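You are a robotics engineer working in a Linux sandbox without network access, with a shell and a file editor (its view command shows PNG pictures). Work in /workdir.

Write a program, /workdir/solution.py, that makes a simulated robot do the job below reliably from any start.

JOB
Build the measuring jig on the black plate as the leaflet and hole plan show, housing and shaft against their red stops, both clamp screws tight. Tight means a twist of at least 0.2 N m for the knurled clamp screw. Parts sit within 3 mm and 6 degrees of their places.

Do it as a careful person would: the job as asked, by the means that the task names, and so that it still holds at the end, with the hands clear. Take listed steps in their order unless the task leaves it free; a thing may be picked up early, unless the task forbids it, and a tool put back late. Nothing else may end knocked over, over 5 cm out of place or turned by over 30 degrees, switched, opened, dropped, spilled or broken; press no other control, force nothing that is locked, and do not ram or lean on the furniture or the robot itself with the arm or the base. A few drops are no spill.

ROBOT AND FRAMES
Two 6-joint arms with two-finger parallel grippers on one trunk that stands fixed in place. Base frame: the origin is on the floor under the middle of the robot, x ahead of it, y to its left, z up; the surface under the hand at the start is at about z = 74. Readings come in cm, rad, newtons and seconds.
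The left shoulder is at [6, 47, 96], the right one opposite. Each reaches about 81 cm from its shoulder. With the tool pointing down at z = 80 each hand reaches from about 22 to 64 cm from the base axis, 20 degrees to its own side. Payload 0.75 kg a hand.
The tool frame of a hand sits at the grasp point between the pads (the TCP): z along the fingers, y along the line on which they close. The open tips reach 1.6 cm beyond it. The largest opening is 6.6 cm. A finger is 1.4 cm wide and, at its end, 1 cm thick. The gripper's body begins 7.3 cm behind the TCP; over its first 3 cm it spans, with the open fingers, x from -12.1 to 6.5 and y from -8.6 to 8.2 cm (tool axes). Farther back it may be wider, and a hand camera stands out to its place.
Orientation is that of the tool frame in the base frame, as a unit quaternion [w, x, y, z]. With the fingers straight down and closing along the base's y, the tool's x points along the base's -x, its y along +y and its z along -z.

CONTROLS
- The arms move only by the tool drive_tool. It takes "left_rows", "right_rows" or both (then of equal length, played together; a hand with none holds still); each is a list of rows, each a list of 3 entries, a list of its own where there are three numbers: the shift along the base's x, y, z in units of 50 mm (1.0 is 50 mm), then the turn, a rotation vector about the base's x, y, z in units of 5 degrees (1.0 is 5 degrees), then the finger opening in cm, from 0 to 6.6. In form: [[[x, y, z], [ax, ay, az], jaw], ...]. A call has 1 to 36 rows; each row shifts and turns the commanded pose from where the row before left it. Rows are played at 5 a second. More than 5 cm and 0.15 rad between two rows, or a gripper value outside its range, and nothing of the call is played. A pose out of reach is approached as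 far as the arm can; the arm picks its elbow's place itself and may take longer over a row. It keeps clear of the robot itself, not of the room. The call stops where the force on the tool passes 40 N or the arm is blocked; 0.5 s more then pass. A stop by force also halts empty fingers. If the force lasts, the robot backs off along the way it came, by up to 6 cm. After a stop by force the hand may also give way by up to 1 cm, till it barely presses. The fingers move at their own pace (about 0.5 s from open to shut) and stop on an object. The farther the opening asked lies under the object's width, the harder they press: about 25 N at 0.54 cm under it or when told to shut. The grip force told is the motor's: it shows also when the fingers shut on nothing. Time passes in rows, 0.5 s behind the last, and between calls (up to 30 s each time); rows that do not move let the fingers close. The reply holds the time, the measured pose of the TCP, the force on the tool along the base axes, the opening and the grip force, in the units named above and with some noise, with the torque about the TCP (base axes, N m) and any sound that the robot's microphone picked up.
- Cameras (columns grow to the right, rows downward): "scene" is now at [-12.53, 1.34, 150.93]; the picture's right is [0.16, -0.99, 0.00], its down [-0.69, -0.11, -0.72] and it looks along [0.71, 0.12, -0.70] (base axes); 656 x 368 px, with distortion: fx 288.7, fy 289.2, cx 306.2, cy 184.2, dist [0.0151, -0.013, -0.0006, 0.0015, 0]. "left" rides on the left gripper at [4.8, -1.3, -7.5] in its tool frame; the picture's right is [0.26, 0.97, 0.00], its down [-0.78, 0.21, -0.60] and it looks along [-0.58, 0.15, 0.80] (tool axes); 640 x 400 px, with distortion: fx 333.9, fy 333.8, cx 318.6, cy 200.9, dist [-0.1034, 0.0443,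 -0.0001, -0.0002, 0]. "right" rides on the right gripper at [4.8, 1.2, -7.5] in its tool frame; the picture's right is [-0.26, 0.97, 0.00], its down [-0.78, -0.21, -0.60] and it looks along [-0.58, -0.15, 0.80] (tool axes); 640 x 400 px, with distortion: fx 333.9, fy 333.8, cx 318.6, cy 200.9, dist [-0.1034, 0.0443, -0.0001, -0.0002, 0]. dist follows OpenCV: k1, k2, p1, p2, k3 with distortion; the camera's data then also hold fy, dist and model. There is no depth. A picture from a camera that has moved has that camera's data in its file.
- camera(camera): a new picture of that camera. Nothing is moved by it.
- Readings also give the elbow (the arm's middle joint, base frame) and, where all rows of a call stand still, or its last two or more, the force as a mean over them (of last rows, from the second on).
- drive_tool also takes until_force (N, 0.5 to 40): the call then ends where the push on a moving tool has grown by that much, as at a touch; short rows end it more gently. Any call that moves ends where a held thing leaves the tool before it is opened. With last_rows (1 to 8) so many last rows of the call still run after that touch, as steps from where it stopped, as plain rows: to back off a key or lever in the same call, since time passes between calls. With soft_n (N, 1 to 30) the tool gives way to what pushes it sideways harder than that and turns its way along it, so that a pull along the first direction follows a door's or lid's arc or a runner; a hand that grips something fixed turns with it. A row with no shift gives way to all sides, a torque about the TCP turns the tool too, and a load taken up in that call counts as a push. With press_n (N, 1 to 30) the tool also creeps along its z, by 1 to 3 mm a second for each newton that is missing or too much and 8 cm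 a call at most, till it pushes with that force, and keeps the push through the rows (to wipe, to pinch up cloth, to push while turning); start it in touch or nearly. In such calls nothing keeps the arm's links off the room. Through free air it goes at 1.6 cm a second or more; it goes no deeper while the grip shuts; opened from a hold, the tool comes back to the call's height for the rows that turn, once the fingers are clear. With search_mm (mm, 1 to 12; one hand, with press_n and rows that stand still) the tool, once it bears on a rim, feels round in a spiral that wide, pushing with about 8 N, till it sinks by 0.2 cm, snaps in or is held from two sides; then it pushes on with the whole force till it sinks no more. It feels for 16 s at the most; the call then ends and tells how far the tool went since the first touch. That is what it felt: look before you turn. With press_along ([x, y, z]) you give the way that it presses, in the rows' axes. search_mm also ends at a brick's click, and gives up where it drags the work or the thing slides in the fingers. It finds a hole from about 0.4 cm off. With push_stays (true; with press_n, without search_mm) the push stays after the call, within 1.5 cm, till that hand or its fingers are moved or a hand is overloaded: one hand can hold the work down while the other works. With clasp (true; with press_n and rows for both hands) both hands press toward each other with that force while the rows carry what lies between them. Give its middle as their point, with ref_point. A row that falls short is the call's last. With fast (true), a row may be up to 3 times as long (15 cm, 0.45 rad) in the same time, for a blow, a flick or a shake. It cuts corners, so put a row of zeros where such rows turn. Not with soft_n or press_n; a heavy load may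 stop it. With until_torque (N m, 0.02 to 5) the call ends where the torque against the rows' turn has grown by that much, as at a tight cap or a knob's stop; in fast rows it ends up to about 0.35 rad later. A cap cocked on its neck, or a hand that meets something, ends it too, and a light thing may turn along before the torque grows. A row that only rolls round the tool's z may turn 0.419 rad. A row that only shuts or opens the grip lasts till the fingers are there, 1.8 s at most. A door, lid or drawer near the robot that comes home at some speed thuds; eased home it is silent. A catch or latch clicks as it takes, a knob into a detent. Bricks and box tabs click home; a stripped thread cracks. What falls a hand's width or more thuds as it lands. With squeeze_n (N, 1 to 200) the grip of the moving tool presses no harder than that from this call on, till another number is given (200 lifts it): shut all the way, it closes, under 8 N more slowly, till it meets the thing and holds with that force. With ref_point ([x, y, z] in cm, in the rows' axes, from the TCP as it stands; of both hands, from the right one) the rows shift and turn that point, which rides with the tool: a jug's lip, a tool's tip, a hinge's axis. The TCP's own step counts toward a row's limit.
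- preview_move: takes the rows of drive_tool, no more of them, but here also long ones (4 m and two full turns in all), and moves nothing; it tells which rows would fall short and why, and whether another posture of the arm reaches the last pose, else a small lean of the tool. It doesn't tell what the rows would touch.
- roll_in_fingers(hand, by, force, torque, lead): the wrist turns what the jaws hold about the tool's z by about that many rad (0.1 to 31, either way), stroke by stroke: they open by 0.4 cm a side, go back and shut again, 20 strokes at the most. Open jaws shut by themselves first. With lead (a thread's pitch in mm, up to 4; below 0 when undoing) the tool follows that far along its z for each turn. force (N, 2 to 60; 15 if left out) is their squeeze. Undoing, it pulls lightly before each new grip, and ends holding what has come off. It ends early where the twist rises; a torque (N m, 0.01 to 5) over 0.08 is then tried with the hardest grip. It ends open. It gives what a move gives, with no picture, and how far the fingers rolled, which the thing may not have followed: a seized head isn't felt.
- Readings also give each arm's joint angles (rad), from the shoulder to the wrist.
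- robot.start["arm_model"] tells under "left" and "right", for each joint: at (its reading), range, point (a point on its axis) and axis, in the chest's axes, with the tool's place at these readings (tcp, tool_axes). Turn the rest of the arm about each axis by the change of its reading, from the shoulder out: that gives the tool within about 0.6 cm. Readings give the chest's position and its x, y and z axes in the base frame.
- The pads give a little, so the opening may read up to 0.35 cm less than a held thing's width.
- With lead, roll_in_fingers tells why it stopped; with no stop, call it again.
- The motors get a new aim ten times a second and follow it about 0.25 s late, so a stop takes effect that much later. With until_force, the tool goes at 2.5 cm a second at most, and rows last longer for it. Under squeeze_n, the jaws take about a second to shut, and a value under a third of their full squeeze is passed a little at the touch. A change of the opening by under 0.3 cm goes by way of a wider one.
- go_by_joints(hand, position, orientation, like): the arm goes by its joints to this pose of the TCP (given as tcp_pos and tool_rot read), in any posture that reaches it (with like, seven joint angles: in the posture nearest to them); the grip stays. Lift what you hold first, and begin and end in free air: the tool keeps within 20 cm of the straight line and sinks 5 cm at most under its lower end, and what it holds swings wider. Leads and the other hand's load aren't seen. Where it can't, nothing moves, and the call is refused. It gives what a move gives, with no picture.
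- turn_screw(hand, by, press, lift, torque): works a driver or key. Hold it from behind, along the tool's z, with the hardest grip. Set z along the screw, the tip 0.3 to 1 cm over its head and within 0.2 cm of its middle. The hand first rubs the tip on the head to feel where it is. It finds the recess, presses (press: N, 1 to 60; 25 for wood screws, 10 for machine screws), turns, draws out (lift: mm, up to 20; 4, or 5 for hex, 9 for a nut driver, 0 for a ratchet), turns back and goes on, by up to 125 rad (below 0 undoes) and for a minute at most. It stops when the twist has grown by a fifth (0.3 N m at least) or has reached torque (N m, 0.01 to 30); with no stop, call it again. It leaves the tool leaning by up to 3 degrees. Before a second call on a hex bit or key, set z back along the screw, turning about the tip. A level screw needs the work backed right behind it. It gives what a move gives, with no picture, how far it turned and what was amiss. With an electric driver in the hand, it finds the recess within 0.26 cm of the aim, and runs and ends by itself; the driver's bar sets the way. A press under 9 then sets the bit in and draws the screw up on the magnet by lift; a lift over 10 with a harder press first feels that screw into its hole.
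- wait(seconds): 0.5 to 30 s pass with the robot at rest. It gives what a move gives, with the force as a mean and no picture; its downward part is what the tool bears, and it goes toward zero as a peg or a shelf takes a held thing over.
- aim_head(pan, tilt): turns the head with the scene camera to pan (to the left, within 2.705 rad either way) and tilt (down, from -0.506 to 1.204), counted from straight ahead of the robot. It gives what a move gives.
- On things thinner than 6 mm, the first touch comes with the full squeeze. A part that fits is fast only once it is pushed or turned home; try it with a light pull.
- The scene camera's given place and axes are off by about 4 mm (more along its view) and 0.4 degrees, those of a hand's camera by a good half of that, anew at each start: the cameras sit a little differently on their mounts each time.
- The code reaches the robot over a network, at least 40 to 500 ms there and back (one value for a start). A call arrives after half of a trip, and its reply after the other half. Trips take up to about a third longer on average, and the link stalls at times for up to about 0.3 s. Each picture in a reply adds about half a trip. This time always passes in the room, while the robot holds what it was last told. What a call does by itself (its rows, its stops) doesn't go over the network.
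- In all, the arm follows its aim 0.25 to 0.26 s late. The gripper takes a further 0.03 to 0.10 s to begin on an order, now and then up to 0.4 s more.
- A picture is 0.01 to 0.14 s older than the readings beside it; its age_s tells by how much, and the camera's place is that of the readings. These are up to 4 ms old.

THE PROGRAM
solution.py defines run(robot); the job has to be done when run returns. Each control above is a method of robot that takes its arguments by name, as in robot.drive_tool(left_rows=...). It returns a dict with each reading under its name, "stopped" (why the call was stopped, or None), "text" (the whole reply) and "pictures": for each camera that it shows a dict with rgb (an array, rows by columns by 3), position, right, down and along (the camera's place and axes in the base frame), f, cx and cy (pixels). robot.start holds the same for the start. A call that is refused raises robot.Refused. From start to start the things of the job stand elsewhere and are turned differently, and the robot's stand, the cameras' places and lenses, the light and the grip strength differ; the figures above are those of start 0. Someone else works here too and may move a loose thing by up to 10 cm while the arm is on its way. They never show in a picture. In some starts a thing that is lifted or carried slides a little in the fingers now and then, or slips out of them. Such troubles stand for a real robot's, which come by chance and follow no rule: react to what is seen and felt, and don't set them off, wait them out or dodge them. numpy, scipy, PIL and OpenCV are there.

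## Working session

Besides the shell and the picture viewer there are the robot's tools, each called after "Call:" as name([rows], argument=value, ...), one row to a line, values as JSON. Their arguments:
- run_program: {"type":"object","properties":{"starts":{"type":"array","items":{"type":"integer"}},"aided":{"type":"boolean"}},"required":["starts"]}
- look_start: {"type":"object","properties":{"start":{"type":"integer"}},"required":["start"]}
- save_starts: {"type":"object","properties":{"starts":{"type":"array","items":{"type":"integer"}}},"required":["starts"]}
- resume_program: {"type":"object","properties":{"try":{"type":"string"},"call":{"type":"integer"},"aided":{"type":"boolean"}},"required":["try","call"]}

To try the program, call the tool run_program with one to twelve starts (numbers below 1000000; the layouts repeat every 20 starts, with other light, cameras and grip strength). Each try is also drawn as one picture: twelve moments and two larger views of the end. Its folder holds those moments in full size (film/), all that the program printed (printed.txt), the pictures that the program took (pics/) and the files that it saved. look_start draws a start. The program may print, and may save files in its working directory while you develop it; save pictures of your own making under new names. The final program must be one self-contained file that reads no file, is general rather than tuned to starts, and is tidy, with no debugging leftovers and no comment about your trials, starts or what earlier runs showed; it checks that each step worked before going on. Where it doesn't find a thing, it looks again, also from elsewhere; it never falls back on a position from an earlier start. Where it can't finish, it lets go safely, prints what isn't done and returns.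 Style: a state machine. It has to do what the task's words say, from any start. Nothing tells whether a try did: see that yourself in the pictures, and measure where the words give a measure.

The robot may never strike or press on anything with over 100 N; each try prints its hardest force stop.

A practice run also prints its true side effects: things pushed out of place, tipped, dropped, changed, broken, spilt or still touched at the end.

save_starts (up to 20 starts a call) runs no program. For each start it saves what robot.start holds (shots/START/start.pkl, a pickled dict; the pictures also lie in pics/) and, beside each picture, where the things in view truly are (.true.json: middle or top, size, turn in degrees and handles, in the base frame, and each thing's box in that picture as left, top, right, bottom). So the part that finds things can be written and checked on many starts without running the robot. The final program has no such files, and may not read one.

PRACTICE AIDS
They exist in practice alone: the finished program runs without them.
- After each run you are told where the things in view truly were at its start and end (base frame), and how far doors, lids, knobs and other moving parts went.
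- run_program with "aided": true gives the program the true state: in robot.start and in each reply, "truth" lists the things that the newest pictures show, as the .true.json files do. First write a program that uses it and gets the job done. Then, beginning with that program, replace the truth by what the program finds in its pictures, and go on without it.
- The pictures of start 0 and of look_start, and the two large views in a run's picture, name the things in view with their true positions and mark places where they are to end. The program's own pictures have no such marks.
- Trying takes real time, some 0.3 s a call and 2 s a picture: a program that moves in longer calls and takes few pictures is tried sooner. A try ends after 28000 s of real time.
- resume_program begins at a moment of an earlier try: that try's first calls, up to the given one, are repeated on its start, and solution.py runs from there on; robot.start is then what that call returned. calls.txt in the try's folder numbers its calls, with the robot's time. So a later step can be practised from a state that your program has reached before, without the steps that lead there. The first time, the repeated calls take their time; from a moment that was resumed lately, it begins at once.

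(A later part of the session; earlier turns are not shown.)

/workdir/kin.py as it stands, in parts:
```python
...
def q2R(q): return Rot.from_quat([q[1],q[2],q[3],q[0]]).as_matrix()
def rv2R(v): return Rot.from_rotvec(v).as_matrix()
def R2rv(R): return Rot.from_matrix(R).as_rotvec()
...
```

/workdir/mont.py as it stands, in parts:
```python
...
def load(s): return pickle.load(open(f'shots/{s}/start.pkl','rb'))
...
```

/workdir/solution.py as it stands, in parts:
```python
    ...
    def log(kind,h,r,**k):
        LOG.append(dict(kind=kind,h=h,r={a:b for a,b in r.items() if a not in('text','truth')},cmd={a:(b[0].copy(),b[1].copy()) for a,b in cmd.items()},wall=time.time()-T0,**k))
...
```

View /workdir/v/a.png

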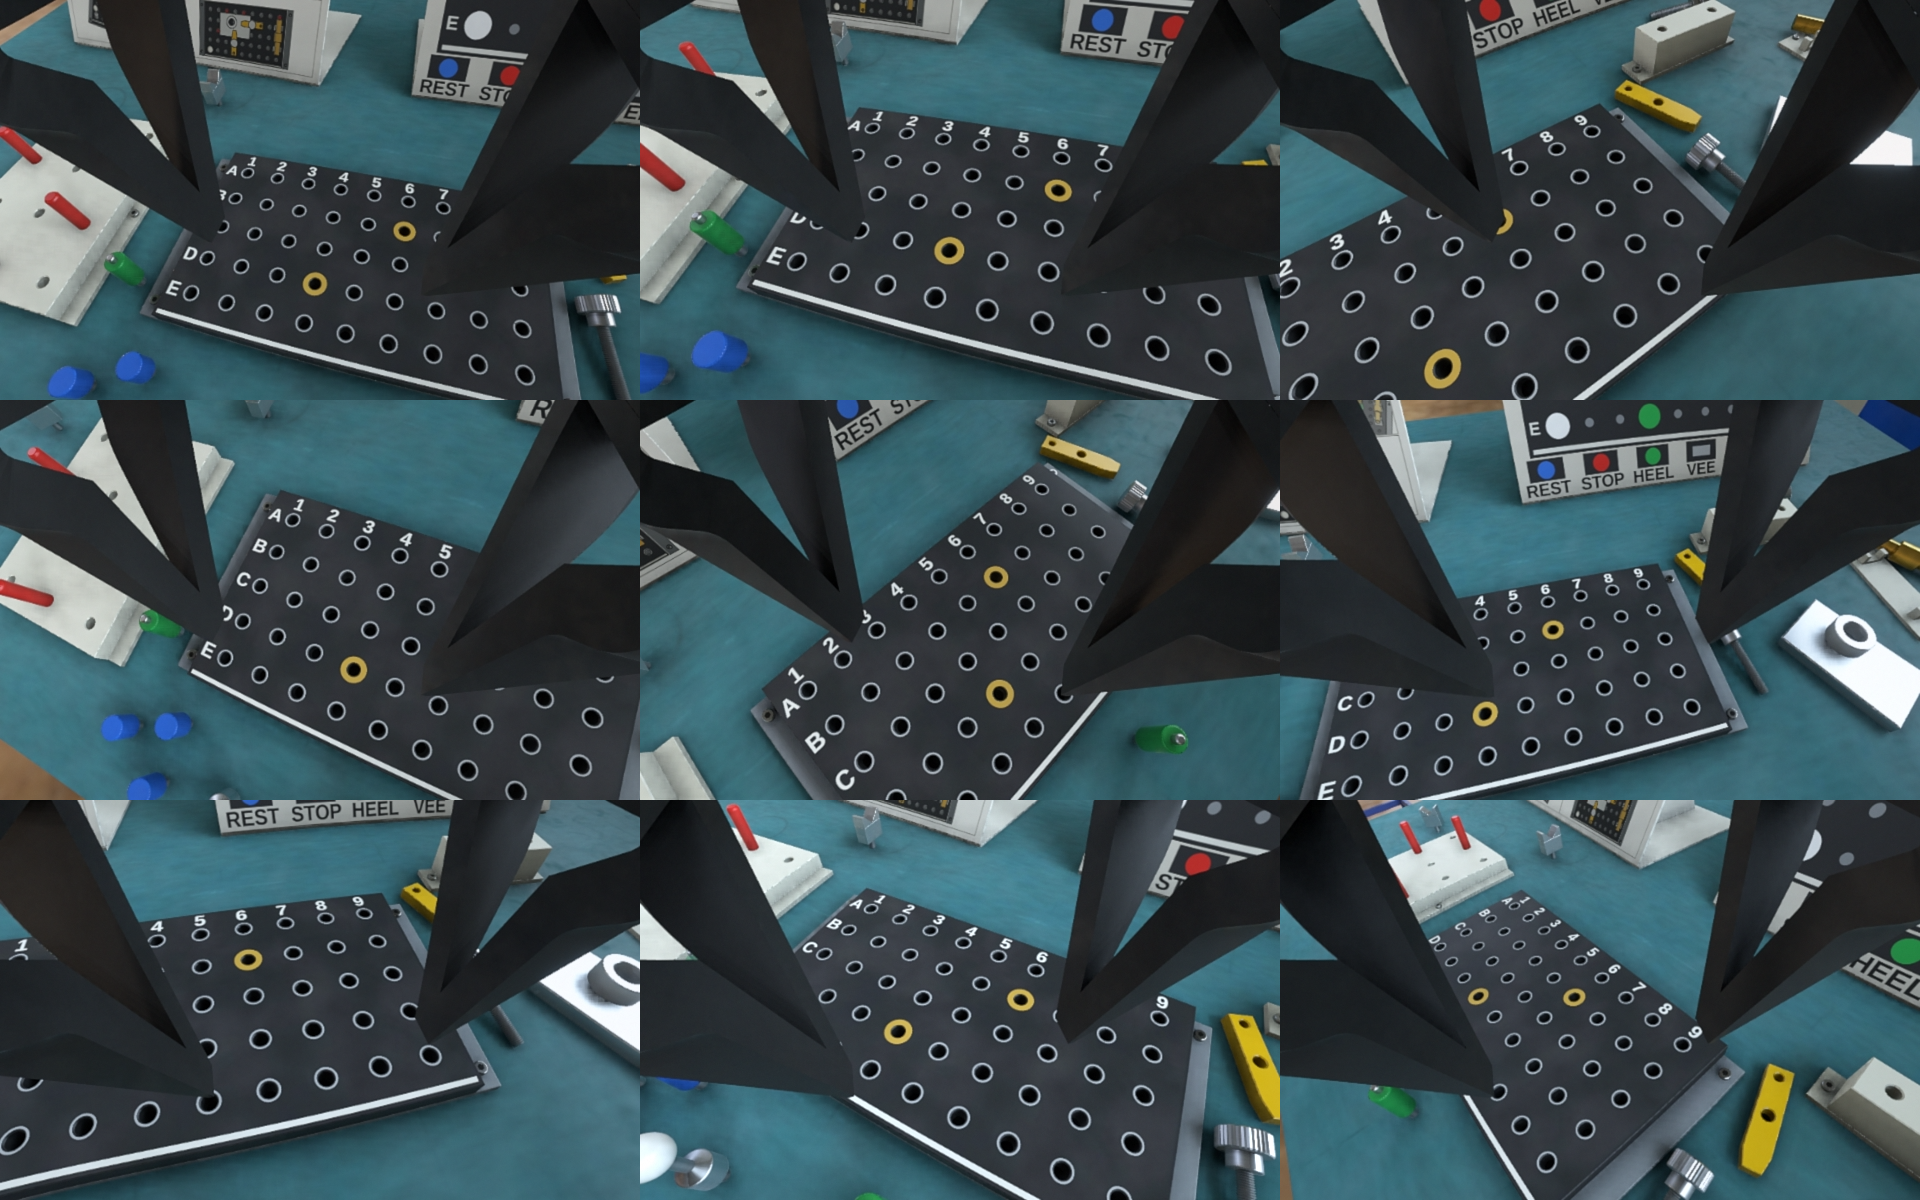

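```bash
cd /workdir; python3 - <<'E'
from kin import *
for s in (0,15):
  L=pickle.load(open(f'runs/004_start{s}/log.pkl','rb'))
  st=L[0]['r']; base=set(st)
  prev=None
  for e in L[1:]:
    if e['kind']=='pic': continue
    h=e['h']; r=e['r']
    pm=np.array(r[h+'_tcp_pos']); Rm=q2R(r[h+'_tool_rot'])
    if e['kind']=='move' and (r['clock']<45 or h=='right'):
        print(h[0],r['clock'],np.round(pm-e['cmd'][h][0],2),np.degrees(R2rv(Rm@e['cmd'][h][1].T)).round(1),r[h+'_joint angles'],{k:v for k,v in r.items() if k not in base and 'allow' not in k})
E
```

```text
r 2.7 [0.24 0.33 0.32] [-0.3  1.3  0.1] [0.398, -0.103, 0.0, 1.88, 0.003, 1.389, 0.394] {}
l 5.3 [0.09 0.29 0.32] [ 0.3  0.3 -0.1] [0.901, 0.686, 0.0, 0.991, 0.0, 1.475, 0.897] {}
l 8.3 [0.12 0.13 0.73] [ 0.1  0.  -0.1] [0.902, 0.73, 0.0, 1.101, 0.0, 1.314, 0.899] {}
l 11.8 [-0.33  0.3  -1.14] [1.6 1.5 0.2] [0.815, 0.578, 0.0, 1.442, 0.002, 1.159, 0.293] {}
l 15.5 [0.03 0.83 0.13] [-0.   0.5  0.8] [0.941, 1.162, 0.0, 0.284, 0.007, 1.7, 0.082] {'left hand out of reach, approached as far as the arm can': 'row 5 (row 5: joint 2 at its end (1 is at the shoulder); short by 0.5 cm and 0.017 rad)'}
l 20.5 [-0.58  0.79 -1.91] [ 2.3  1.4 -0.2] [0.712, 0.826, 0.0, 0.955, 0.154, 1.464, 1.213] {}
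l 24.0 [ 0.47  2.27 -1.77] [ 2.6 -4.5 11.4] [0.721, 1.121, 0.0, 0.274, 0.283, 1.981, 1.011] {'left hand out of reach, approached as far as the arm can': 'row 4 (row 4: the arm is stretched; short by 1.0 cm and 0.087 rad)'}
l 27.9 [ 0.45  2.29 -2.8 ] [-4.  -4.   9.5] [0.97, 0.569, 0.0, 1.489, -0.335, 0.906, 1.332] {}
l 32.9 [ 0.24  2.05 -1.35] [-5.4  3.  10.8] [0.717, 0.703, 0.0, 1.086, 0.106, 1.321, -0.517] {}
l 36.3 [ 0.59  3.5  -2.12] [-18.1  -7.7   1.9] [0.773, 1.108, 0.0, 0.279, -0.003, 1.944, -0.255] {'left hand out of reach, approached as far as the arm can': 'row 4 (row 4: the arm is stretched; short by 0.5 cm and 0.087 rad)'}
l 41.0 [ 0.26  3.87 -3.65] [ -0.7 -18.2   0.2] [0.951, 0.546, 0.0, 1.557, -0.33, 0.867, 1.147] {}
r 109.4 [-0.39 -4.09  0.85] [-0.5  0.3  0. ] [0.974, 1.054, 0.0, 0.276, 0.002, 1.822, 0.972] {'right hand out of reach, approached as far as the arm can': 'row 13 (row 13: joint 3 at its end (1 is at the shoulder); short by 1.1 cm and 0.0 rad)'}
r 112.3 [-0.7  -4.53 -1.2 ] [-2.1  1.5 -0.1] [0.974, 0.998, 0.0, 0.656, 0.002, 1.532, 0.974] {}
r 115.8 [-0.94 -4.14 -0.67] [-1.6  1.7 -0.3] [0.904, 0.721, 0.0, 1.166, 0.005, 1.297, 0.384] {}
r 119.3 [ -1.49 -10.07   0.75] [-0.4  0.6 -8.6] [0.969, 1.143, 0.0, 0.305, 0.005, 1.707, 0.246] {'right hand out of reach, approached as far as the arm can': 'row 4 (row 4: the arm is stretched; short by 3.0 cm and 0.07 rad)'}
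r 124.2 [-1.79 -9.9  -0.89] [-3.2  2.1 -7.4] [0.737, 0.801, 0.0, 0.967, 0.162, 1.473, 1.372] {}
r 127.6 [ -0.9  -11.32  -0.45] [ -5.1  -4.2 -17.2] [0.749, 1.084, 0.0, 0.304, 0.29, 1.983, 1.15] {'right hand out of reach, approached as far as the arm can': 'row 4 (row 4: the arm is stretched; short by 0.6 cm and 0.052 rad)'}
r 131.6 [ -0.99 -11.51  -1.82] [  4.9  -3.4 -15.5] [1.005, 0.559, 0.0, 1.468, -0.328, 0.962, 1.452] {}
r 136.6 [ -1.27 -11.12  -0.11] [  4.6   2.8 -16.6] [0.754, 0.675, 0.0, 1.096, 0.091, 1.34, -0.372] {}
r 140.0 [ -1.   -12.76  -1.46] [15.6 -8.7 -7.1] [0.803, 1.105, 0.0, 0.269, -0.003, 1.984, -0.127] {'right hand out of reach, approached as far as the arm can': 'row 4 (row 4: the arm is stretched; short by 0.6 cm and 0.105 rad)'}
r 144.6 [ -1.08 -12.92  -2.64] [  1.  -17.6  -6.1] [0.986, 0.538, 0.0, 1.531, -0.321, 0.923, 1.267] {}
r 161.7 [ -1.23 -12.45  -1.43] [  3.1 -17.4  -6.1] [-0.056, -0.429, 0.0, 2.276, 0.066, 0.993, 0.023] {}
r 3.2 [ 0.   -0.01  0.28] [-0.3  1.4  0.2] [0.389, -0.113, 0.0, 1.892, 0.005, 1.388, 0.384] {}
l 6.3 [-0.16  0.4  -0.1 ] [ 0.7  0.1 -0.1] [0.904, 0.679, 0.0, 1.018, -0.005, 1.457, 0.902] {}
l 10.3 [0.04 0.12 0.37] [ 0.2 -0.2 -0.1] [0.904, 0.731, 0.0, 1.11, -0.005, 1.302, 0.904] {}
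l 14.7 [-0.39  0.31 -1.52] [ 1.7  1.4 -0.2] [0.817, 0.585, 0.0, 1.445, -0.002, 1.15, 0.291] {}
l 19.2 [-0.28  0.86 -0.59] [1.  0.8 0.7] [0.946, 1.178, 0.0, 0.278, 0.0, 1.707, 0.086] {'left hand out of reach, approached as far as the arm can': 'row 5 (row 5: joint 2 at its end (1 is at the shoulder); short by 0.5 cm and 0.017 rad)'}
l 25.1 [-0.46  0.78 -2.15] [2.1 1.8 0. ] [0.71, 0.836, 0.0, 0.946, 0.159, 1.47, 1.211] {}
l 29.5 [ 0.28  2.29 -3.42] [ 3.7 -3.6 10.3] [0.724, 1.161, 0.0, 0.253, 0.279, 1.99, 1.0] {'left hand out of reach, approached as far as the arm can': 'row 4 (row 4: the arm is stretched; short by 0.9 cm and 0.087 rad)'}
l 34.2 [ 0.03  2.53 -3.42] [-3.  -3.3  9.3] [0.976, 0.574, 0.0, 1.497, -0.335, 0.909, 1.33] {}
l 40.1 [ 0.02  2.18 -1.62] [-5.   2.7 10.2] [0.723, 0.696, 0.0, 1.108, 0.096, 1.306, -0.518] {}
l 44.4 [ 0.14  3.7  -3.06] [-16.3  -6.5   1.8] [0.778, 1.126, 0.0, 0.283, -0.009, 1.96, -0.255] {'left hand out of reach, approached as far as the arm can': 'row 4 (row 4: the arm is stretched; short by 0.5 cm and 0.087 rad)'}
r 135.4 [-0.52 -4.16  0.54] [-0.9  0.9  0.3] [0.972, 1.073, 0.0, 0.246, 0.005, 1.843, 0.969] {'right hand out of reach, approached as far as the arm can': 'row 13 (row 13: the arm is stretched; short by 0.9 cm and 0.0 rad)'}
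r 139.2 [-0.65 -4.28 -1.04] [-1.9  1.5  0.2] [0.974, 1.012, 0.0, 0.623, 0.003, 1.55, 0.969] {}
r 143.7 [-0.82 -4.17 -0.59] [-1.5  2.   0. ] [0.899, 0.723, 0.0, 1.161, 0.012, 1.302, 0.37] {}
r 147.9 [ -1.25 -10.1    1.26] [ 0.4  0.6 -8.5] [0.962, 1.124, 0.0, 0.326, 0.012, 1.691, 0.239] {'right hand out of reach, approached as far as the arm can': 'row 3 (row 3: the arm is stretched; short by 0.4 cm and 0.017 rad)'}
r 153.8 [ -1.73 -10.08  -0.74] [-3.   2.1 -7.5] [0.733, 0.791, 0.0, 0.981, 0.162, 1.464, 1.368] {}
r 158.1 [ -0.89 -11.46  -0.33] [ -4.8  -3.9 -17.1] [0.745, 1.066, 0.0, 0.335, 0.297, 1.97, 1.141] {'right hand out of reach, approached as far as the arm can': 'row 4 (row 4: the arm is stretched; short by 0.7 cm and 0.052 rad)'}
r 163.0 [ -1.1  -11.68  -1.72] [  5.4  -3.1 -15.6] [1.002, 0.545, 0.0, 1.485, -0.321, 0.948, 1.456] {}
r 169.0 [ -1.2  -11.39  -0.09] [  4.6   3.3 -17.1] [0.747, 0.674, 0.0, 1.098, 0.098, 1.346, -0.372] {}
r 173.2 [ -1.01 -12.86  -1.31] [15.3 -8.7 -7.7] [0.801, 1.1, 0.0, 0.276, -0.003, 1.986, -0.117] {'right hand out of reach, approached as far as the arm can': 'row 4 (row 4: the arm is stretched; short by 0.5 cm and 0.087 rad)'}
r 178.9 [ -1.18 -13.03  -2.53] [  1.5 -17.3  -6.3] [0.983, 0.531, 0.0, 1.539, -0.309, 0.918, 1.262] {}
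r 197.3 [ -1.18 -12.58  -1.24] [  3.5 -17.1  -6.6] [-0.065, -0.428, 0.0, 2.265, 0.073, 1.005, 0.021] {}
```

```bash
cd /workdir; cat > pl0.py <<'E'
from kin import *
import cv2
def K(c): return np.array([[c['f'],0,c['cx']],[0,c['fy'],c['cy']],[0,0,1.]])
def blobs(c):
    g=cv2.cvtColor(c['rgb'],cv2.COLOR_RGB2GRAY).astype(np.float32)
    bg=cv2.medianBlur(g.astype(np.uint8),31).astype(np.float32)
    m=((g>bg*1.25+12)).astype(np.uint8)
    cs,hi=cv2.findContours(m,cv2.RETR_CCOMP,cv2.CHAIN_APPROX_NONE); out=[]
    for k,cn in enumerate(cs):
        if hi[0][k][3]<0 or len(cn)<10: continue
        o=cs[hi[0][k][3]]
        e=cv2.fitEllipse(o); ei=cv2.fitEllipse(cn)
        if abs(cv2.contourArea(o)/(np.pi*e[1][0]*e[1][1]/4+1e-6)-1)>0.08 or np.hypot(e[0][0]-ei[0][0],e[0][1]-ei[0][1])>2 or e[1][1]>60: continue
        px=c['rgb'][o[:,0,1],o[:,0,0]].mean(0)
        out.append((e[0][0],e[0][1],e[1][1],px[0]>px[2]*1.3))
    return np.array(out)
def backproj(c,uv,z):
    n=cv2.undistortPoints(np.asarray(uv,float).reshape(-1,1,2),K(c),c['dist']).reshape(-1,2)
    d=np.c_[n,np.ones(len(n))]@np.array([c['right'],c['down'],c['along']])
    return c['position']+d*((z-c['position'][2])/d[:,2])[:,None]
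if __name__=='__main__':
    L=pickle.load(open('runs/004_start0/log.pkl','rb'))
    P=[e['r']['pictures'][e['h']] for e in L if e['kind']=='pic']
    for i in (0,8,15):
        b=blobs(P[i]); w=backproj(P[i],b[:,:2],75.6)
        d=np.linalg.norm(w[:,None]-w[None],axis=2); d[d==0]=99
        print(len(b),w[b[:,3]>0],np.median(d.min(1)))
    a=P[3]['rgb'][::-1,::-1,::-1][20:200,300:600]; b=P[18]['rgb'][::-1,::-1,::-1][220:400,0:300]
    c=P[18]['rgb'][::-1,::-1,::-1][220:400,340:640]; d=P[8]['rgb'][::-1,::-1,::-1][220:400,300:600]
    cv2.imwrite('v/a.png',cv2.resize(np.vstack([np.hstack([a,b]),np.hstack([c,d])]),None,fx=3,fy=3,interpolation=cv2.INTER_CUBIC))
E
python3 pl0.py
```

```text
37 [[50.133  0.767 75.6  ]
 [43.758  6.872 75.6  ]] 3.0423169647370014
35 [[50.176  0.353 75.6  ]
 [43.963  6.504 75.6  ]] 3.0580823393703613
36 [[49.188  2.275 75.6  ]
 [43.225  8.513 75.6  ]] 3.04519646264119
```

View /workdir/v/a.png

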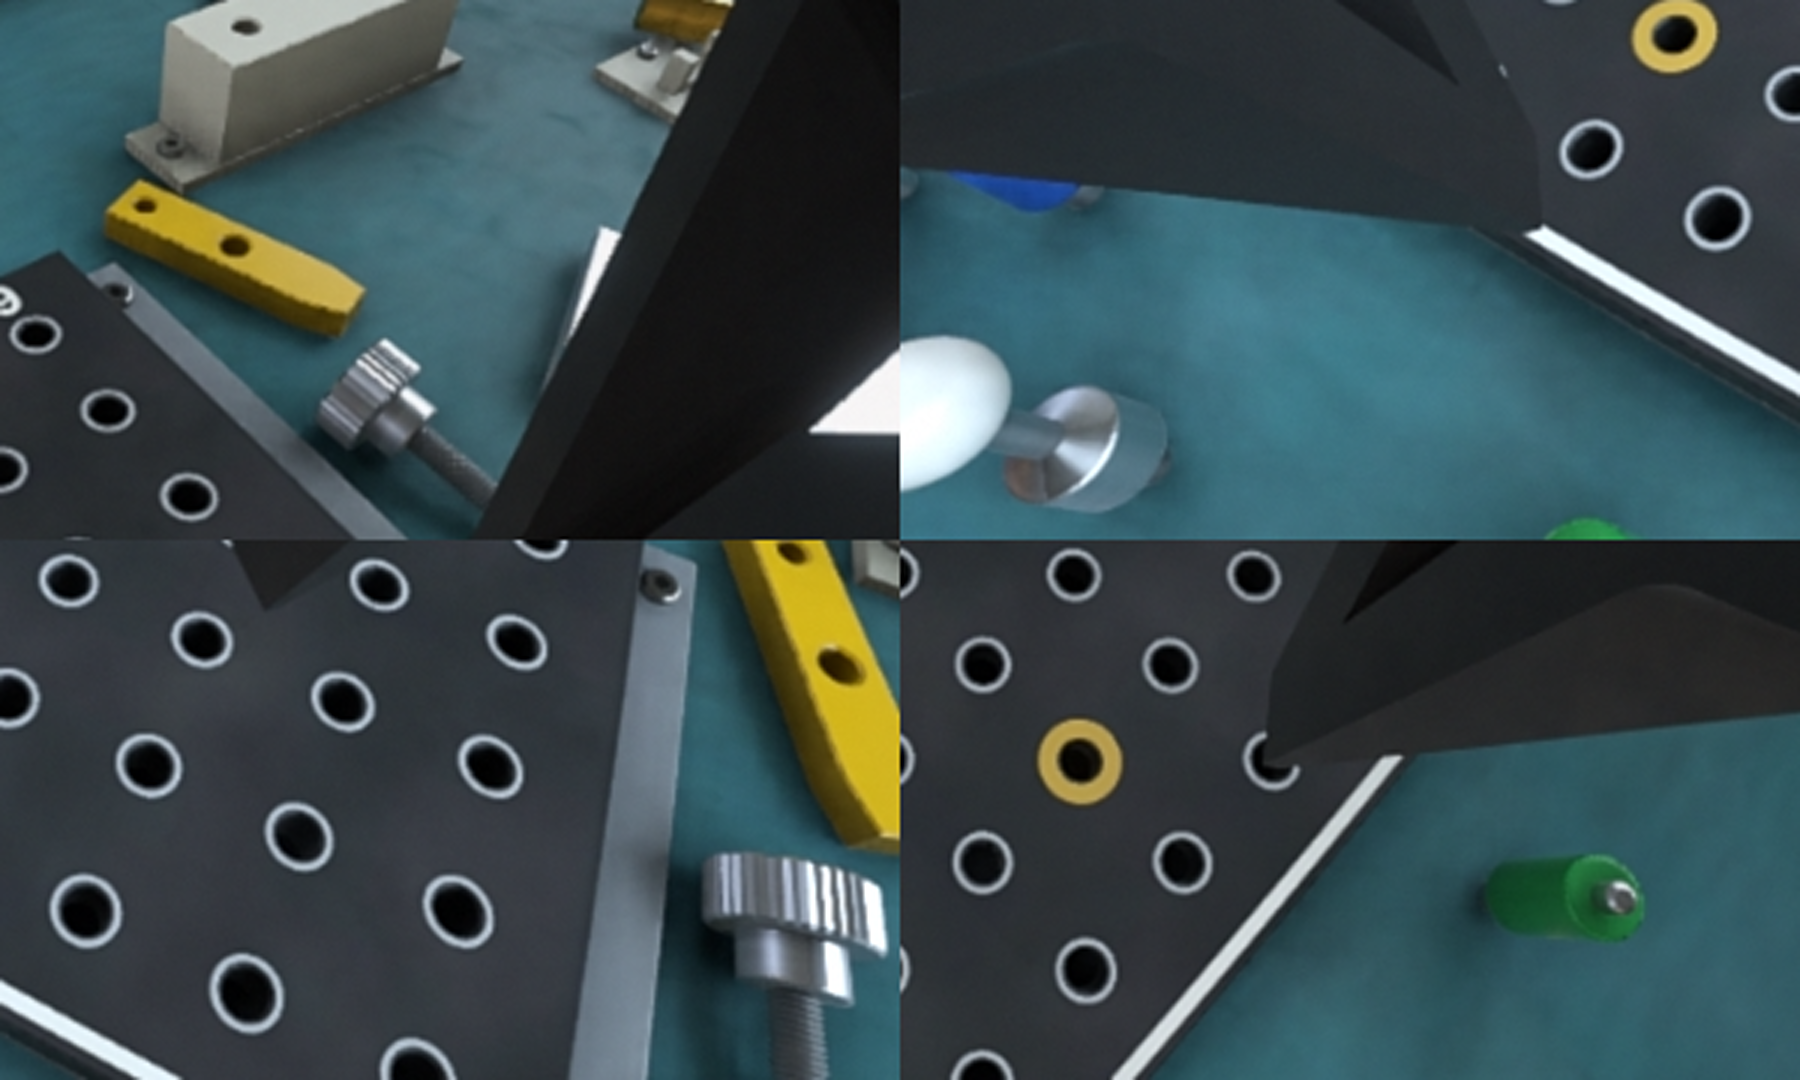

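```bash
cd /workdir; cat > pl1.py <<'E'
from pl0 import *
from scipy.optimize import least_squares
HOLES=np.array([[(2-r)*3,(4-c)*3,0.] for r in range(5) for c in range(9)])
BR=[14,30]
def proj(c,R,t,X):
    Y=(X-t)@R; x=Y[:,0]/Y[:,2]; y=Y[:,1]/Y[:,2]; r2=x*x+y*y; k1,k2,p1,p2,k3=c['dist']
    s=1+k1*r2+k2*r2*r2+k3*r2**3
    return np.c_[(x*s+2*p1*x*y+p2*(r2+2*x*x))*c['f']+c['cx'],(y*s+p1*(r2+2*y*y)+2*p2*x*y)*c['fy']+c['cy']]
def pnp(c,R,t,X,uv):
    f=lambda x:(proj(c,rv2R(x[:3])@R,t+x[3:],X)-uv).ravel()
    s=least_squares(f,np.zeros(6),loss='soft_l1',f_scale=0.3)
    return rv2R(s.x[:3])@R,t+s.x[3:],s.fun.reshape(-1,2)
G=np.arange(-36,37)*0.025; GX,GY=np.meshgrid(G,G)
def templ(ri,ro,n=28):
    g=np.arange(-n,n+1)*0.025; r=np.hypot(*np.meshgrid(g,g))
    return cv2.GaussianBlur(np.where(r<ri,0.,np.where(r<ro,1,0.25)).astype(np.float32),(0,0),1.5)
TW=templ(.43,.57); 
def rings(c,R,t):
    g=cv2.cvtColor(c['rgb'],cv2.COLOR_RGB2GRAY).astype(np.float32)
    ids=[];uv=[];pat=[]
    for i,hh in enumerate(HOLES):
        if i in BR: continue
        m=proj(c,R,t,hh+np.c_[GX.ravel(),GY.ravel(),0*GX.ravel()]).astype(np.float32).reshape(73,73,2)
        if m[...,0].min()<0 or m[...,1].min()<0 or m[...,0].max()>639 or m[...,1].max()>399: continue
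        p=cv2.remap(g,m[...,0],m[...,1],cv2.INTER_LINEAR)
        s=cv2.matchTemplate(p,TW,cv2.TM_CCOEFF_NORMED); a,b=np.unravel_index(s.argmax(),s.shape)
        if s[a,b]<0.8 or min(a,b)==0 or max(a,b)==16: continue
        da=(s[a-1,b]-s[a+1,b])/(2*(s[a-1,b]-2*s[a,b]+s[a+1,b])); db=(s[a,b-1]-s[a,b+1])/(2*(s[a,b-1]-2*s[a,b]+s[a,b+1]))
        ids.append(i); uv.append(proj(c,R,t,(hh+[(b+db-8)*.025,(a+da-8)*.025,0])[None])[0]); pat.append(p)
    return np.array(ids),np.array(uv),pat
def plate(c,ctr):
    b=blobs(c)
    if len(b)<8: return None
    w=backproj(c,b[:,:2],75.8)
    R0=np.array([c['right'],c['down'],c['along']]).T; t0=c['position']-ctr
    best=None
    for k in np.where(b[:,3]>0)[0]:
      for j in BR:
        off=w[k]-ctr-HOLES[j]
        if np.linalg.norm(off)>4: continue
        R,t=R0,t0-off
        for rad in (5,8,12,30):
            cc=dict(c,position=t+ctr,right=R[:,0],down=R[:,1],along=R[:,2])
            ww=backproj(cc,b[:,:2],75.8)-ctr
            d=np.linalg.norm(ww[:,None]-HOLES[None],axis=2); ok=(d.min(1)<0.8)&(np.linalg.norm(ww-HOLES[j],axis=1)<rad)
            if ok.sum()>=6: R,t,e=pnp(c,R,t,HOLES[d.argmin(1)[ok]],b[ok,:2])
        if best is None or ok.sum()>best[0]: best=(ok.sum(),R,t)
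    if best is None: return None
    _,R,t=best
    for _ in range(2):
        ids,uv,pat=rings(c,R,t)
        if len(ids)<6: return None
        R,t,e=pnp(c,R,t,HOLES[ids],uv)
    return R,t,ids,uv,e,pat
if __name__=='__main__':
  D={}
  for s in (0,20,40,15):
    L=pickle.load(open(f'runs/004_start{s}/log.pkl','rb'))
    ctr=np.array([46,4,75.8]); D[s]=[]
    for e in L:
        if e['kind']!='pic': continue
        c=e['r']['pictures'][e['h']]; o=plate(c,ctr)
        if o is None: print('none'); continue
        R,t,ids,uv,res,pat=o
        R0=np.array([c['right'],c['down'],c['along']]).T
        D[s].append(dict(h=e['h'],R=R,t=t,c=c,state=e['state'],ids=ids,uv=uv,start=L[0]['r']))
        if s in(0,20): print(s,e['h'][0],len(ids),'rms %.2f'%np.sqrt((res**2).mean()),np.degrees(R2rv(R@R0.T)).round(2),(c['position']-t).round(2))
    m=np.mean(pat,0); r=np.hypot(GX,GY); print([int(m[(r>a)&(r<=a+.04)].mean()) for a in np.arange(0.2,0.8,.04)])
  pickle.dump(D,open('cal.pkl','wb'))
E
python3 pl1.py
```

```text
none
none
none
none
none
none
none
none
none
none
none
none
none
none
none
none
none
none
none
none
none
none
none
noneTraceback (most recent call last):
  File "/workdir/pl1.py", line 68, in <module>
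    m=np.mean(pat,0); r=np.hypot(GX,GY); print([int(m[(r>a)&(r<=a+.04)].mean()) for a in np.arange(0.2,0.8,.04)])
              ^^^
NameError: name 'pat' is not defined
```

```bash
cd /workdir; sed -i 's/if s\[a,b\]<0.8 or/if s[a,b]<THR or/; s/^TW=templ(.43,.57); /TW=templ(.40,.52); THR=0.5/' pl1.py; python3 pl1.py
```

```text
0 l 18 rms 0.24 [ 1.67  2.53 -0.12] [45.58  4.51 75.62]
0 l 14 rms 0.51 [ 1.6   2.43 -0.04] [45.6   4.46 75.64]
0 l 11 rms 0.15 [1.59 2.98 0.15] [45.61  4.47 75.36]
none
none
none
0 l 14 rms 0.30 [2.12 1.95 0.96] [45.52  4.41 75.89]
none
none
0 l 6 rms 0.08 [2.1  2.26 1.13] [45.54  4.5  75.79]
0 l 14 rms 0.50 [1.98 2.09 0.83] [45.57  4.32 75.74]
0 l 9 rms 0.09 [1.79 1.81 0.58] [45.61  4.22 75.89]
0 l 15 rms 0.55 [2.19 2.2  0.91] [45.49  4.41 75.82]
0 l 12 rms 0.42 [2.32 2.37 1.07] [45.49  4.57 75.73]
0 l 13 rms 0.32 [2.18 1.86 1.11] [45.51  4.4  75.91]
0 r 18 rms 0.34 [-0.23  0.35  1.3 ] [45.79  5.51 75.89]
0 r 15 rms 0.68 [-0.65  0.33  0.93] [45.73  5.18 75.96]
0 r 16 rms 0.31 [-0.59  0.12  0.9 ] [45.98  5.26 75.81]
0 r 15 rms 0.14 [-0.56  0.31  1.06] [45.81  5.3  75.79]
none
none
0 r 8 rms 0.11 [-0.83  0.7   1.15] [45.78  5.47 75.79]
0 r 27 rms 0.17 [-0.14  0.43  1.18] [45.7   5.35 75.89]
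0 r 19 rms 0.28 [-0.11  0.67  1.19] [45.77  5.45 75.82]
[13, 14, 17, 27, 42, 65, 91, 113, 128, 126, 111, 89, 71, 58, 53, 51]
20 l 9 rms 0.24 [ 2.1   2.42 -0.49] [45.52  4.7  75.53]
20 l 7 rms 0.76 [2.3  1.68 0.08] [45.72  4.82 75.8 ]
none
none
none
none
20 l 10 rms 0.38 [2.77 2.04 1.04] [45.5   4.7  75.75]
none
none
none
20 l 13 rms 0.62 [2.27 1.68 0.44] [45.59  4.33 75.76]
none
20 l 12 rms 0.35 [2.23 2.08 0.35] [45.48  4.31 75.69]
20 l 10 rms 0.44 [2.86 2.16 1.19] [45.55  4.88 75.63]
20 l 8 rms 0.62 [2.41 1.69 0.69] [45.58  4.46 75.78]
20 r 22 rms 0.25 [-0.44  0.7   0.75] [45.91  5.32 75.28]
20 r 13 rms 0.51 [-0.51  0.23  0.66] [46.02  5.15 75.36]
20 r 20 rms 0.42 [-0.44  0.5   0.68] [45.98  5.38 75.27]
20 r 19 rms 0.25 [-0.43  0.35  0.7 ] [45.93  5.49 75.32]
none
none
20 r 8 rms 0.11 [-1.16  0.37  0.16] [46.29  4.95 75.46]
20 r 31 rms 0.23 [-0.3   0.49  0.7 ] [45.8   5.56 75.32]
20 r 23 rms 0.14 [-0.26  0.73  0.7 ] [45.81  5.45 75.22]
[20, 22, 28, 40, 61, 89, 122, 151, 169, 168, 148, 121, 96, 78, 69, 67]
none
none
none
none
none
none
none
none
none
none
none
none
none
none
none
none
none
none
none
none
none
none
[18, 20, 24, 34, 51, 75, 104, 129, 144, 141, 123, 99, 80, 67, 61, 59]
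none
none
none
none
none
none
none
none
none
none
none
none
none
none
none
none
none
none
[28, 29, 35, 47, 67, 95, 128, 157, 175, 174, 158, 134, 113, 99, 91, 87]
```

```bash
cd /workdir; sed -i 's/^TW=templ(.40,.52); THR=0.5/TW=templ(.48,.64); THR=0.7/; s/(0,0),1.5)/(0,0),2.0)/' pl1.py; python3 pl1.py
```

```text
0 l 36 rms 0.03 [ 1.6   2.22 -0.3 ] [45.72  4.45 75.71]
0 l 32 rms 0.04 [ 1.6   2.2  -0.16] [45.7   4.45 75.72]
0 l 29 rms 0.03 [1.48 2.32 0.02] [45.74  4.44 75.64]
0 l 26 rms 0.03 [ 1.75  2.08 -0.53] [45.86  3.99 75.71]
0 l 19 rms 0.04 [ 0.85  2.46 -0.57] [45.68  4.57 75.68]
0 l 32 rms 0.03 [ 1.02  2.13 -1.26] [46.02  4.02 75.68]
0 l 29 rms 0.05 [2.1  1.65 0.79] [45.61  4.39 76.  ]
0 l 31 rms 0.03 [ 1.16  2.33 -0.45] [45.76  4.34 75.67]
0 l 34 rms 0.03 [ 1.31  2.44 -0.56] [45.98  4.03 75.62]
0 l 25 rms 0.05 [1.98 1.76 0.72] [45.67  4.37 75.97]
0 l 27 rms 0.04 [2.17 1.58 0.83] [45.63  4.39 75.97]
0 l 23 rms 0.05 [2.09 1.69 0.8 ] [45.64  4.4  75.96]
0 l 29 rms 0.04 [2.12 1.62 0.75] [45.66  4.37 76.  ]
0 l 29 rms 0.05 [2.06 1.73 0.73] [45.65  4.41 75.97]
0 l 28 rms 0.05 [2.14 1.61 0.83] [45.62  4.36 75.98]
0 r 33 rms 0.03 [-0.34  0.18  1.25] [45.87  5.45 75.96]
0 r 27 rms 0.03 [-0.29  0.28  1.23] [45.81  5.39 75.92]
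0 r 28 rms 0.03 [-0.18  0.36  1.2 ] [45.77  5.46 75.9 ]
0 r 35 rms 0.03 [-0.19  0.38  1.23] [45.73  5.49 75.88]
none
0 r 18 rms 0.02 [-0.03  0.25  1.24] [45.93  5.38 75.88]
0 r 17 rms 0.03 [-0.82  0.12  1.01] [45.89  5.46 76.05]
0 r 37 rms 0.03 [-0.01  0.43  1.22] [45.68  5.43 75.94]
0 r 31 rms 0.03 [0.03 0.63 1.19] [45.79  5.52 75.89]
[11, 12, 14, 20, 34, 57, 86, 116, 137, 137, 116, 88, 66, 54, 50, 50]
20 l 34 rms 0.04 [ 1.73  2.13 -0.72] [45.67  4.49 75.6 ]
20 l 29 rms 0.04 [ 1.71  2.11 -0.6 ] [45.68  4.47 75.61]
20 l 29 rms 0.03 [ 1.48  2.19 -0.42] [45.71  4.52 75.51]
20 l 26 rms 0.03 [ 1.71  1.93 -0.99] [45.87  4.07 75.63]
20 l 19 rms 0.02 [ 0.95  2.43 -1.03] [45.64  4.55 75.59]
20 l 32 rms 0.03 [ 1.06  2.1  -1.72] [45.92  4.07 75.62]
20 l 29 rms 0.05 [2.32 1.59 0.38] [45.63  4.4  75.88]
20 l 31 rms 0.04 [ 1.05  2.2  -0.85] [45.75  4.43 75.56]
20 l 33 rms 0.03 [ 1.19  2.33 -0.97] [46.    4.12 75.55]
20 l 25 rms 0.04 [2.18 1.7  0.32] [45.7   4.41 75.84]
20 l 26 rms 0.05 [2.36 1.5  0.44] [45.64  4.39 75.83]
20 l 22 rms 0.04 [2.27 1.61 0.42] [45.66  4.42 75.84]
20 l 29 rms 0.05 [2.3  1.55 0.37] [45.66  4.37 75.85]
20 l 28 rms 0.04 [2.24 1.67 0.33] [45.68  4.44 75.82]
20 l 26 rms 0.04 [2.31 1.53 0.42] [45.64  4.39 75.85]
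20 r 33 rms 0.03 [-0.43  0.3   0.71] [46.07  5.33 75.41]
20 r 29 rms 0.03 [-0.4   0.4   0.71] [45.99  5.22 75.33]
20 r 26 rms 0.04 [-0.31  0.44  0.71] [45.96  5.45 75.35]
20 r 34 rms 0.04 [-0.32  0.41  0.71] [45.91  5.56 75.32]
none
20 r 18 rms 0.02 [-0.18  0.46  0.78] [45.82  5.15 75.27]
20 r 17 rms 0.02 [-0.76  0.28  0.52] [46.21  5.23 75.59]
20 r 34 rms 0.03 [-0.16  0.5   0.73] [45.78  5.62 75.39]
20 r 30 rms 0.03 [-0.12  0.61  0.7 ] [45.86  5.52 75.3 ]
[21, 23, 27, 37, 56, 84, 120, 152, 174, 174, 152, 120, 93, 76, 69, 68]
none
none
[11, 11, 12, 14, 22, 40, 74, 122, 162, 163, 127, 83, 59, 52, 52, 53]
none
none
[16, 16, 17, 23, 36, 63, 104, 152, 189, 190, 154, 109, 81, 69, 67, 68]
```

```bash
cd /workdir; cat > cal.py <<'E'
from pl1 import *
D=pickle.load(open('cal.pkl','rb'))
def camT(h):
    s=1 if h=='right' else -1
    return None
def grav(P,J,p):
    # torque about each joint axis from lumped masses
    A=J[3:].T; pts=[((P[1]+P[2])/2,.8,1),((P[2]+P[4])/2,.75,2),((P[4]+p)/2,.8,5)]
    tau=np.zeros(6)
    for x,m,last in pts:
        for j in range(last+1): tau[j]+=A[j]@np.cross((x-P[j])/100,[0,0,-9.81*m])
    return tau
for s in D:
  for use in ('off','off+cam','off+cam+grav','off+cam+grav+gain'):
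    out=[]
    data={}
    for h in('left','right'):
        A=Arm(D[s][0]['start'],h); rows=[]
        for d in D[s]:
            if d['h']!=h: continue
            c=d['c']; st=d['state']; p=np.array(st[h+'_tcp_pos']); R=q2R(st[h+'_tool_rot']); C=np.array([c['right'],c['down'],c['along']]).T
            rows.append((p,R,C,c['position'],d))
        Cm=Rot.from_matrix([r[1].T@r[2] for r in rows]).mean().as_matrix(); tm=np.median([r[1].T@(r[3]-r[0]) for r in rows],0)
        if s==0 and use=='off': print(h,Cm.round(5).tolist(),tm)
        rr=[]
        for p,R,C,pos,d in rows:
            R=Rot.from_matrix(C@Cm.T).as_matrix(); p=pos-R@tm
            q=A.ik(p,R,np.array(d['state'][h+'_joint angles'])[IDX]); _,_,J,P=A.fk(q,True)
            rr.append((q,grav(P,J,p),d['R'],d['t']))
        data[h]=(A,Cm,tm,rr)
    def f(x):
        e=[];Rp=rv2R([0,0,x[3]])
        for k,h in enumerate(data):
            A,Cm,tm,rr=data[h]; y=x[4+24*k:28+24*k]
            for q,g,R,t in rr:
                p,Rt=A.fk(q+y[:6]+('grav' in use)*y[12:18]*g+('gain' in use)*y[18:24]*q)
                u='cam' in use
                e+=list(p+Rt@(tm+u*y[6:9])-(x[:3]+Rp@t)); e+=list(10*R2rv(Rt@rv2R(u*y[9:12])@Cm@(Rp@R).T))
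        pr=[]
        for k in range(2):
            y=x[4+24*k:28+24*k]; pr+=list(y[:6]/.04*.03)+list(y[6:9]/.2*.03)+list(y[9:12]/.004*.03)+list(y[12:18]/.01*.03)+list(y[18:]/.02*.03)
        return np.r_[e,pr]
    x0=np.zeros(52); x0[:3]=46,5,75.8
    r=least_squares(f,x0); e=r.fun[:-48].reshape(-1,6)
    print(s,use,'pos rms',e[:,:3].std(0),'rot deg',np.degrees(e[:,3:].std(0)/10),'plate',r.x[:4])
    if use=='off+cam+grav':
        for k in range(2): y=r.x[4+24*k:28+24*k]; print('   off',np.degrees(y[:6]).round(2),'cam',y[6:9].round(2),np.degrees(y[9:12]).round(2),'grav',np.degrees(y[12:18]).round(2))
E
python3 cal.py
```

```text
left [[0.25526, -0.77608, -0.57666], [0.96687, 0.20531, 0.15168], [0.00068, -0.59628, 0.80278]] [ 4.722 -1.314 -7.484]
right [[-0.25624, -0.77579, -0.57662], [0.96661, -0.20557, -0.15296], [0.00013, -0.59656, 0.80257]] [ 4.814  1.348 -7.508]
0 off pos rms [0.068 0.077 0.029] rot deg [0.145 0.09  0.099] plate [46.035  5.009 75.961  0.002]
0 off+cam pos rms [0.056 0.058 0.02 ] rot deg [0.092 0.066 0.071] plate [45.893  4.928 75.902  0.004]
0 off+cam+grav pos rms [0.05  0.047 0.019] rot deg [0.135 0.073 0.058] plate [45.932  4.884 75.884  0.004]
   off [-0.72  0.87  0.49  0.66  3.07 -0.81] cam [ 0.13 -0.05 -0.09] [0.04 0.17 0.01] grav [ 0.    0.   -0.58 -0.6   0.39  0.  ]
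   off [-0.39 -0.14  0.99 -0.01  0.71 -1.82] cam [ 0.09 -0.11  0.08] [-0.18 -0.22 -0.  ] grav [-0.    0.01 -0.29  0.08  0.38 -0.  ]
0 off+cam+grav+gain pos rms [0.04  0.033 0.028] rot deg [0.099 0.068 0.081] plate [45.969  4.851 75.882  0.003]
20 off pos rms [0.11  0.113 0.045] rot deg [0.105 0.087 0.049] plate [46.04   5.007 75.555  0.003]
20 off+cam pos rms [0.06  0.061 0.026] rot deg [0.092 0.072 0.066] plate [45.864  4.858 75.902  0.003]
20 off+cam+grav pos rms [0.054 0.05  0.022] rot deg [0.134 0.082 0.066] plate [45.878  4.826 75.921  0.003]
   off [-0.58  0.69  0.77  0.66  3.15 -1.18] cam [ 0.04 -0.08 -0.2 ] [-0.04  0.04  0.02] grav [ 0.    0.02 -0.67 -0.38  0.32 -0.  ]
   off [-0.44 -0.14  1.58  0.04  0.78 -1.29] cam [ 0.39 -0.03 -0.47] [-0.1  -0.12  0.  ] grav [-0.    0.01 -0.48  0.18  0.62 -0.  ]
20 off+cam+grav+gain pos rms [0.043 0.036 0.031] rot deg [0.099 0.068 0.087] plate [45.92   4.781 75.892  0.001]
40 off pos rms [0.118 0.111 0.053] rot deg [0.11  0.162 0.086] plate [45.892  4.968 75.444 -0.   ]
40 off+cam pos rms [0.055 0.057 0.024] rot deg [0.055 0.069 0.078] plate [45.79   4.944 75.916  0.007]
40 off+cam+grav pos rms [0.049 0.048 0.023] rot deg [0.093 0.067 0.052] plate [45.882  4.907 75.748  0.007]
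   off [-0.63  1.29  0.3   0.69  3.02 -0.6 ] cam [ 0.18  0.01 -0.5 ] [-0.26 -0.04 -0.  ] grav [ 0.   -0.02 -0.58 -0.5   0.42 -0.  ]
   off [-0.26  0.71  1.05  0.13  0.7  -1.87] cam [-0.24 -0.14  0.02] [-0.3  -0.18 -0.01] grav [-0.   -0.04 -0.42  0.17  0.18 -0.  ]
40 off+cam+grav+gain pos rms [0.036 0.034 0.031] rot deg [0.068 0.066 0.083] plate [45.948  4.861 75.735  0.006]
15 off pos rms [0.093 0.071 0.047] rot deg [0.058 0.107 0.164] plate [46.611  4.591 75.939 -0.007]
15 off+cam pos rms [0.048 0.044 0.034] rot deg [0.085 0.059 0.126] plate [46.514  4.442 76.08  -0.007]
15 off+cam+grav pos rms [0.045 0.039 0.033] rot deg [0.083 0.061 0.128] plate [46.535  4.507 76.079 -0.006]
   off [-1.03 -0.63  0.34  3.81 -1.58  3.07] cam [ 0.09 -0.17 -0.18] [-0.16  0.15 -0.01] grav [-0.    0.02 -0.05  0.11 -0.18 -0.  ]
   off [ 1.29  1.23  1.04 -5.79  0.82 -1.77] cam [-0.01  0.1   0.37] [-0.19 -0.02 -0.03] grav [ 0.   -0.03 -0.73 -0.14  0.12 -0.  ]
15 off+cam+grav+gain pos rms [0.041 0.031 0.035] rot deg [0.078 0.053 0.11 ] plate [46.467  4.505 76.173 -0.007]
```

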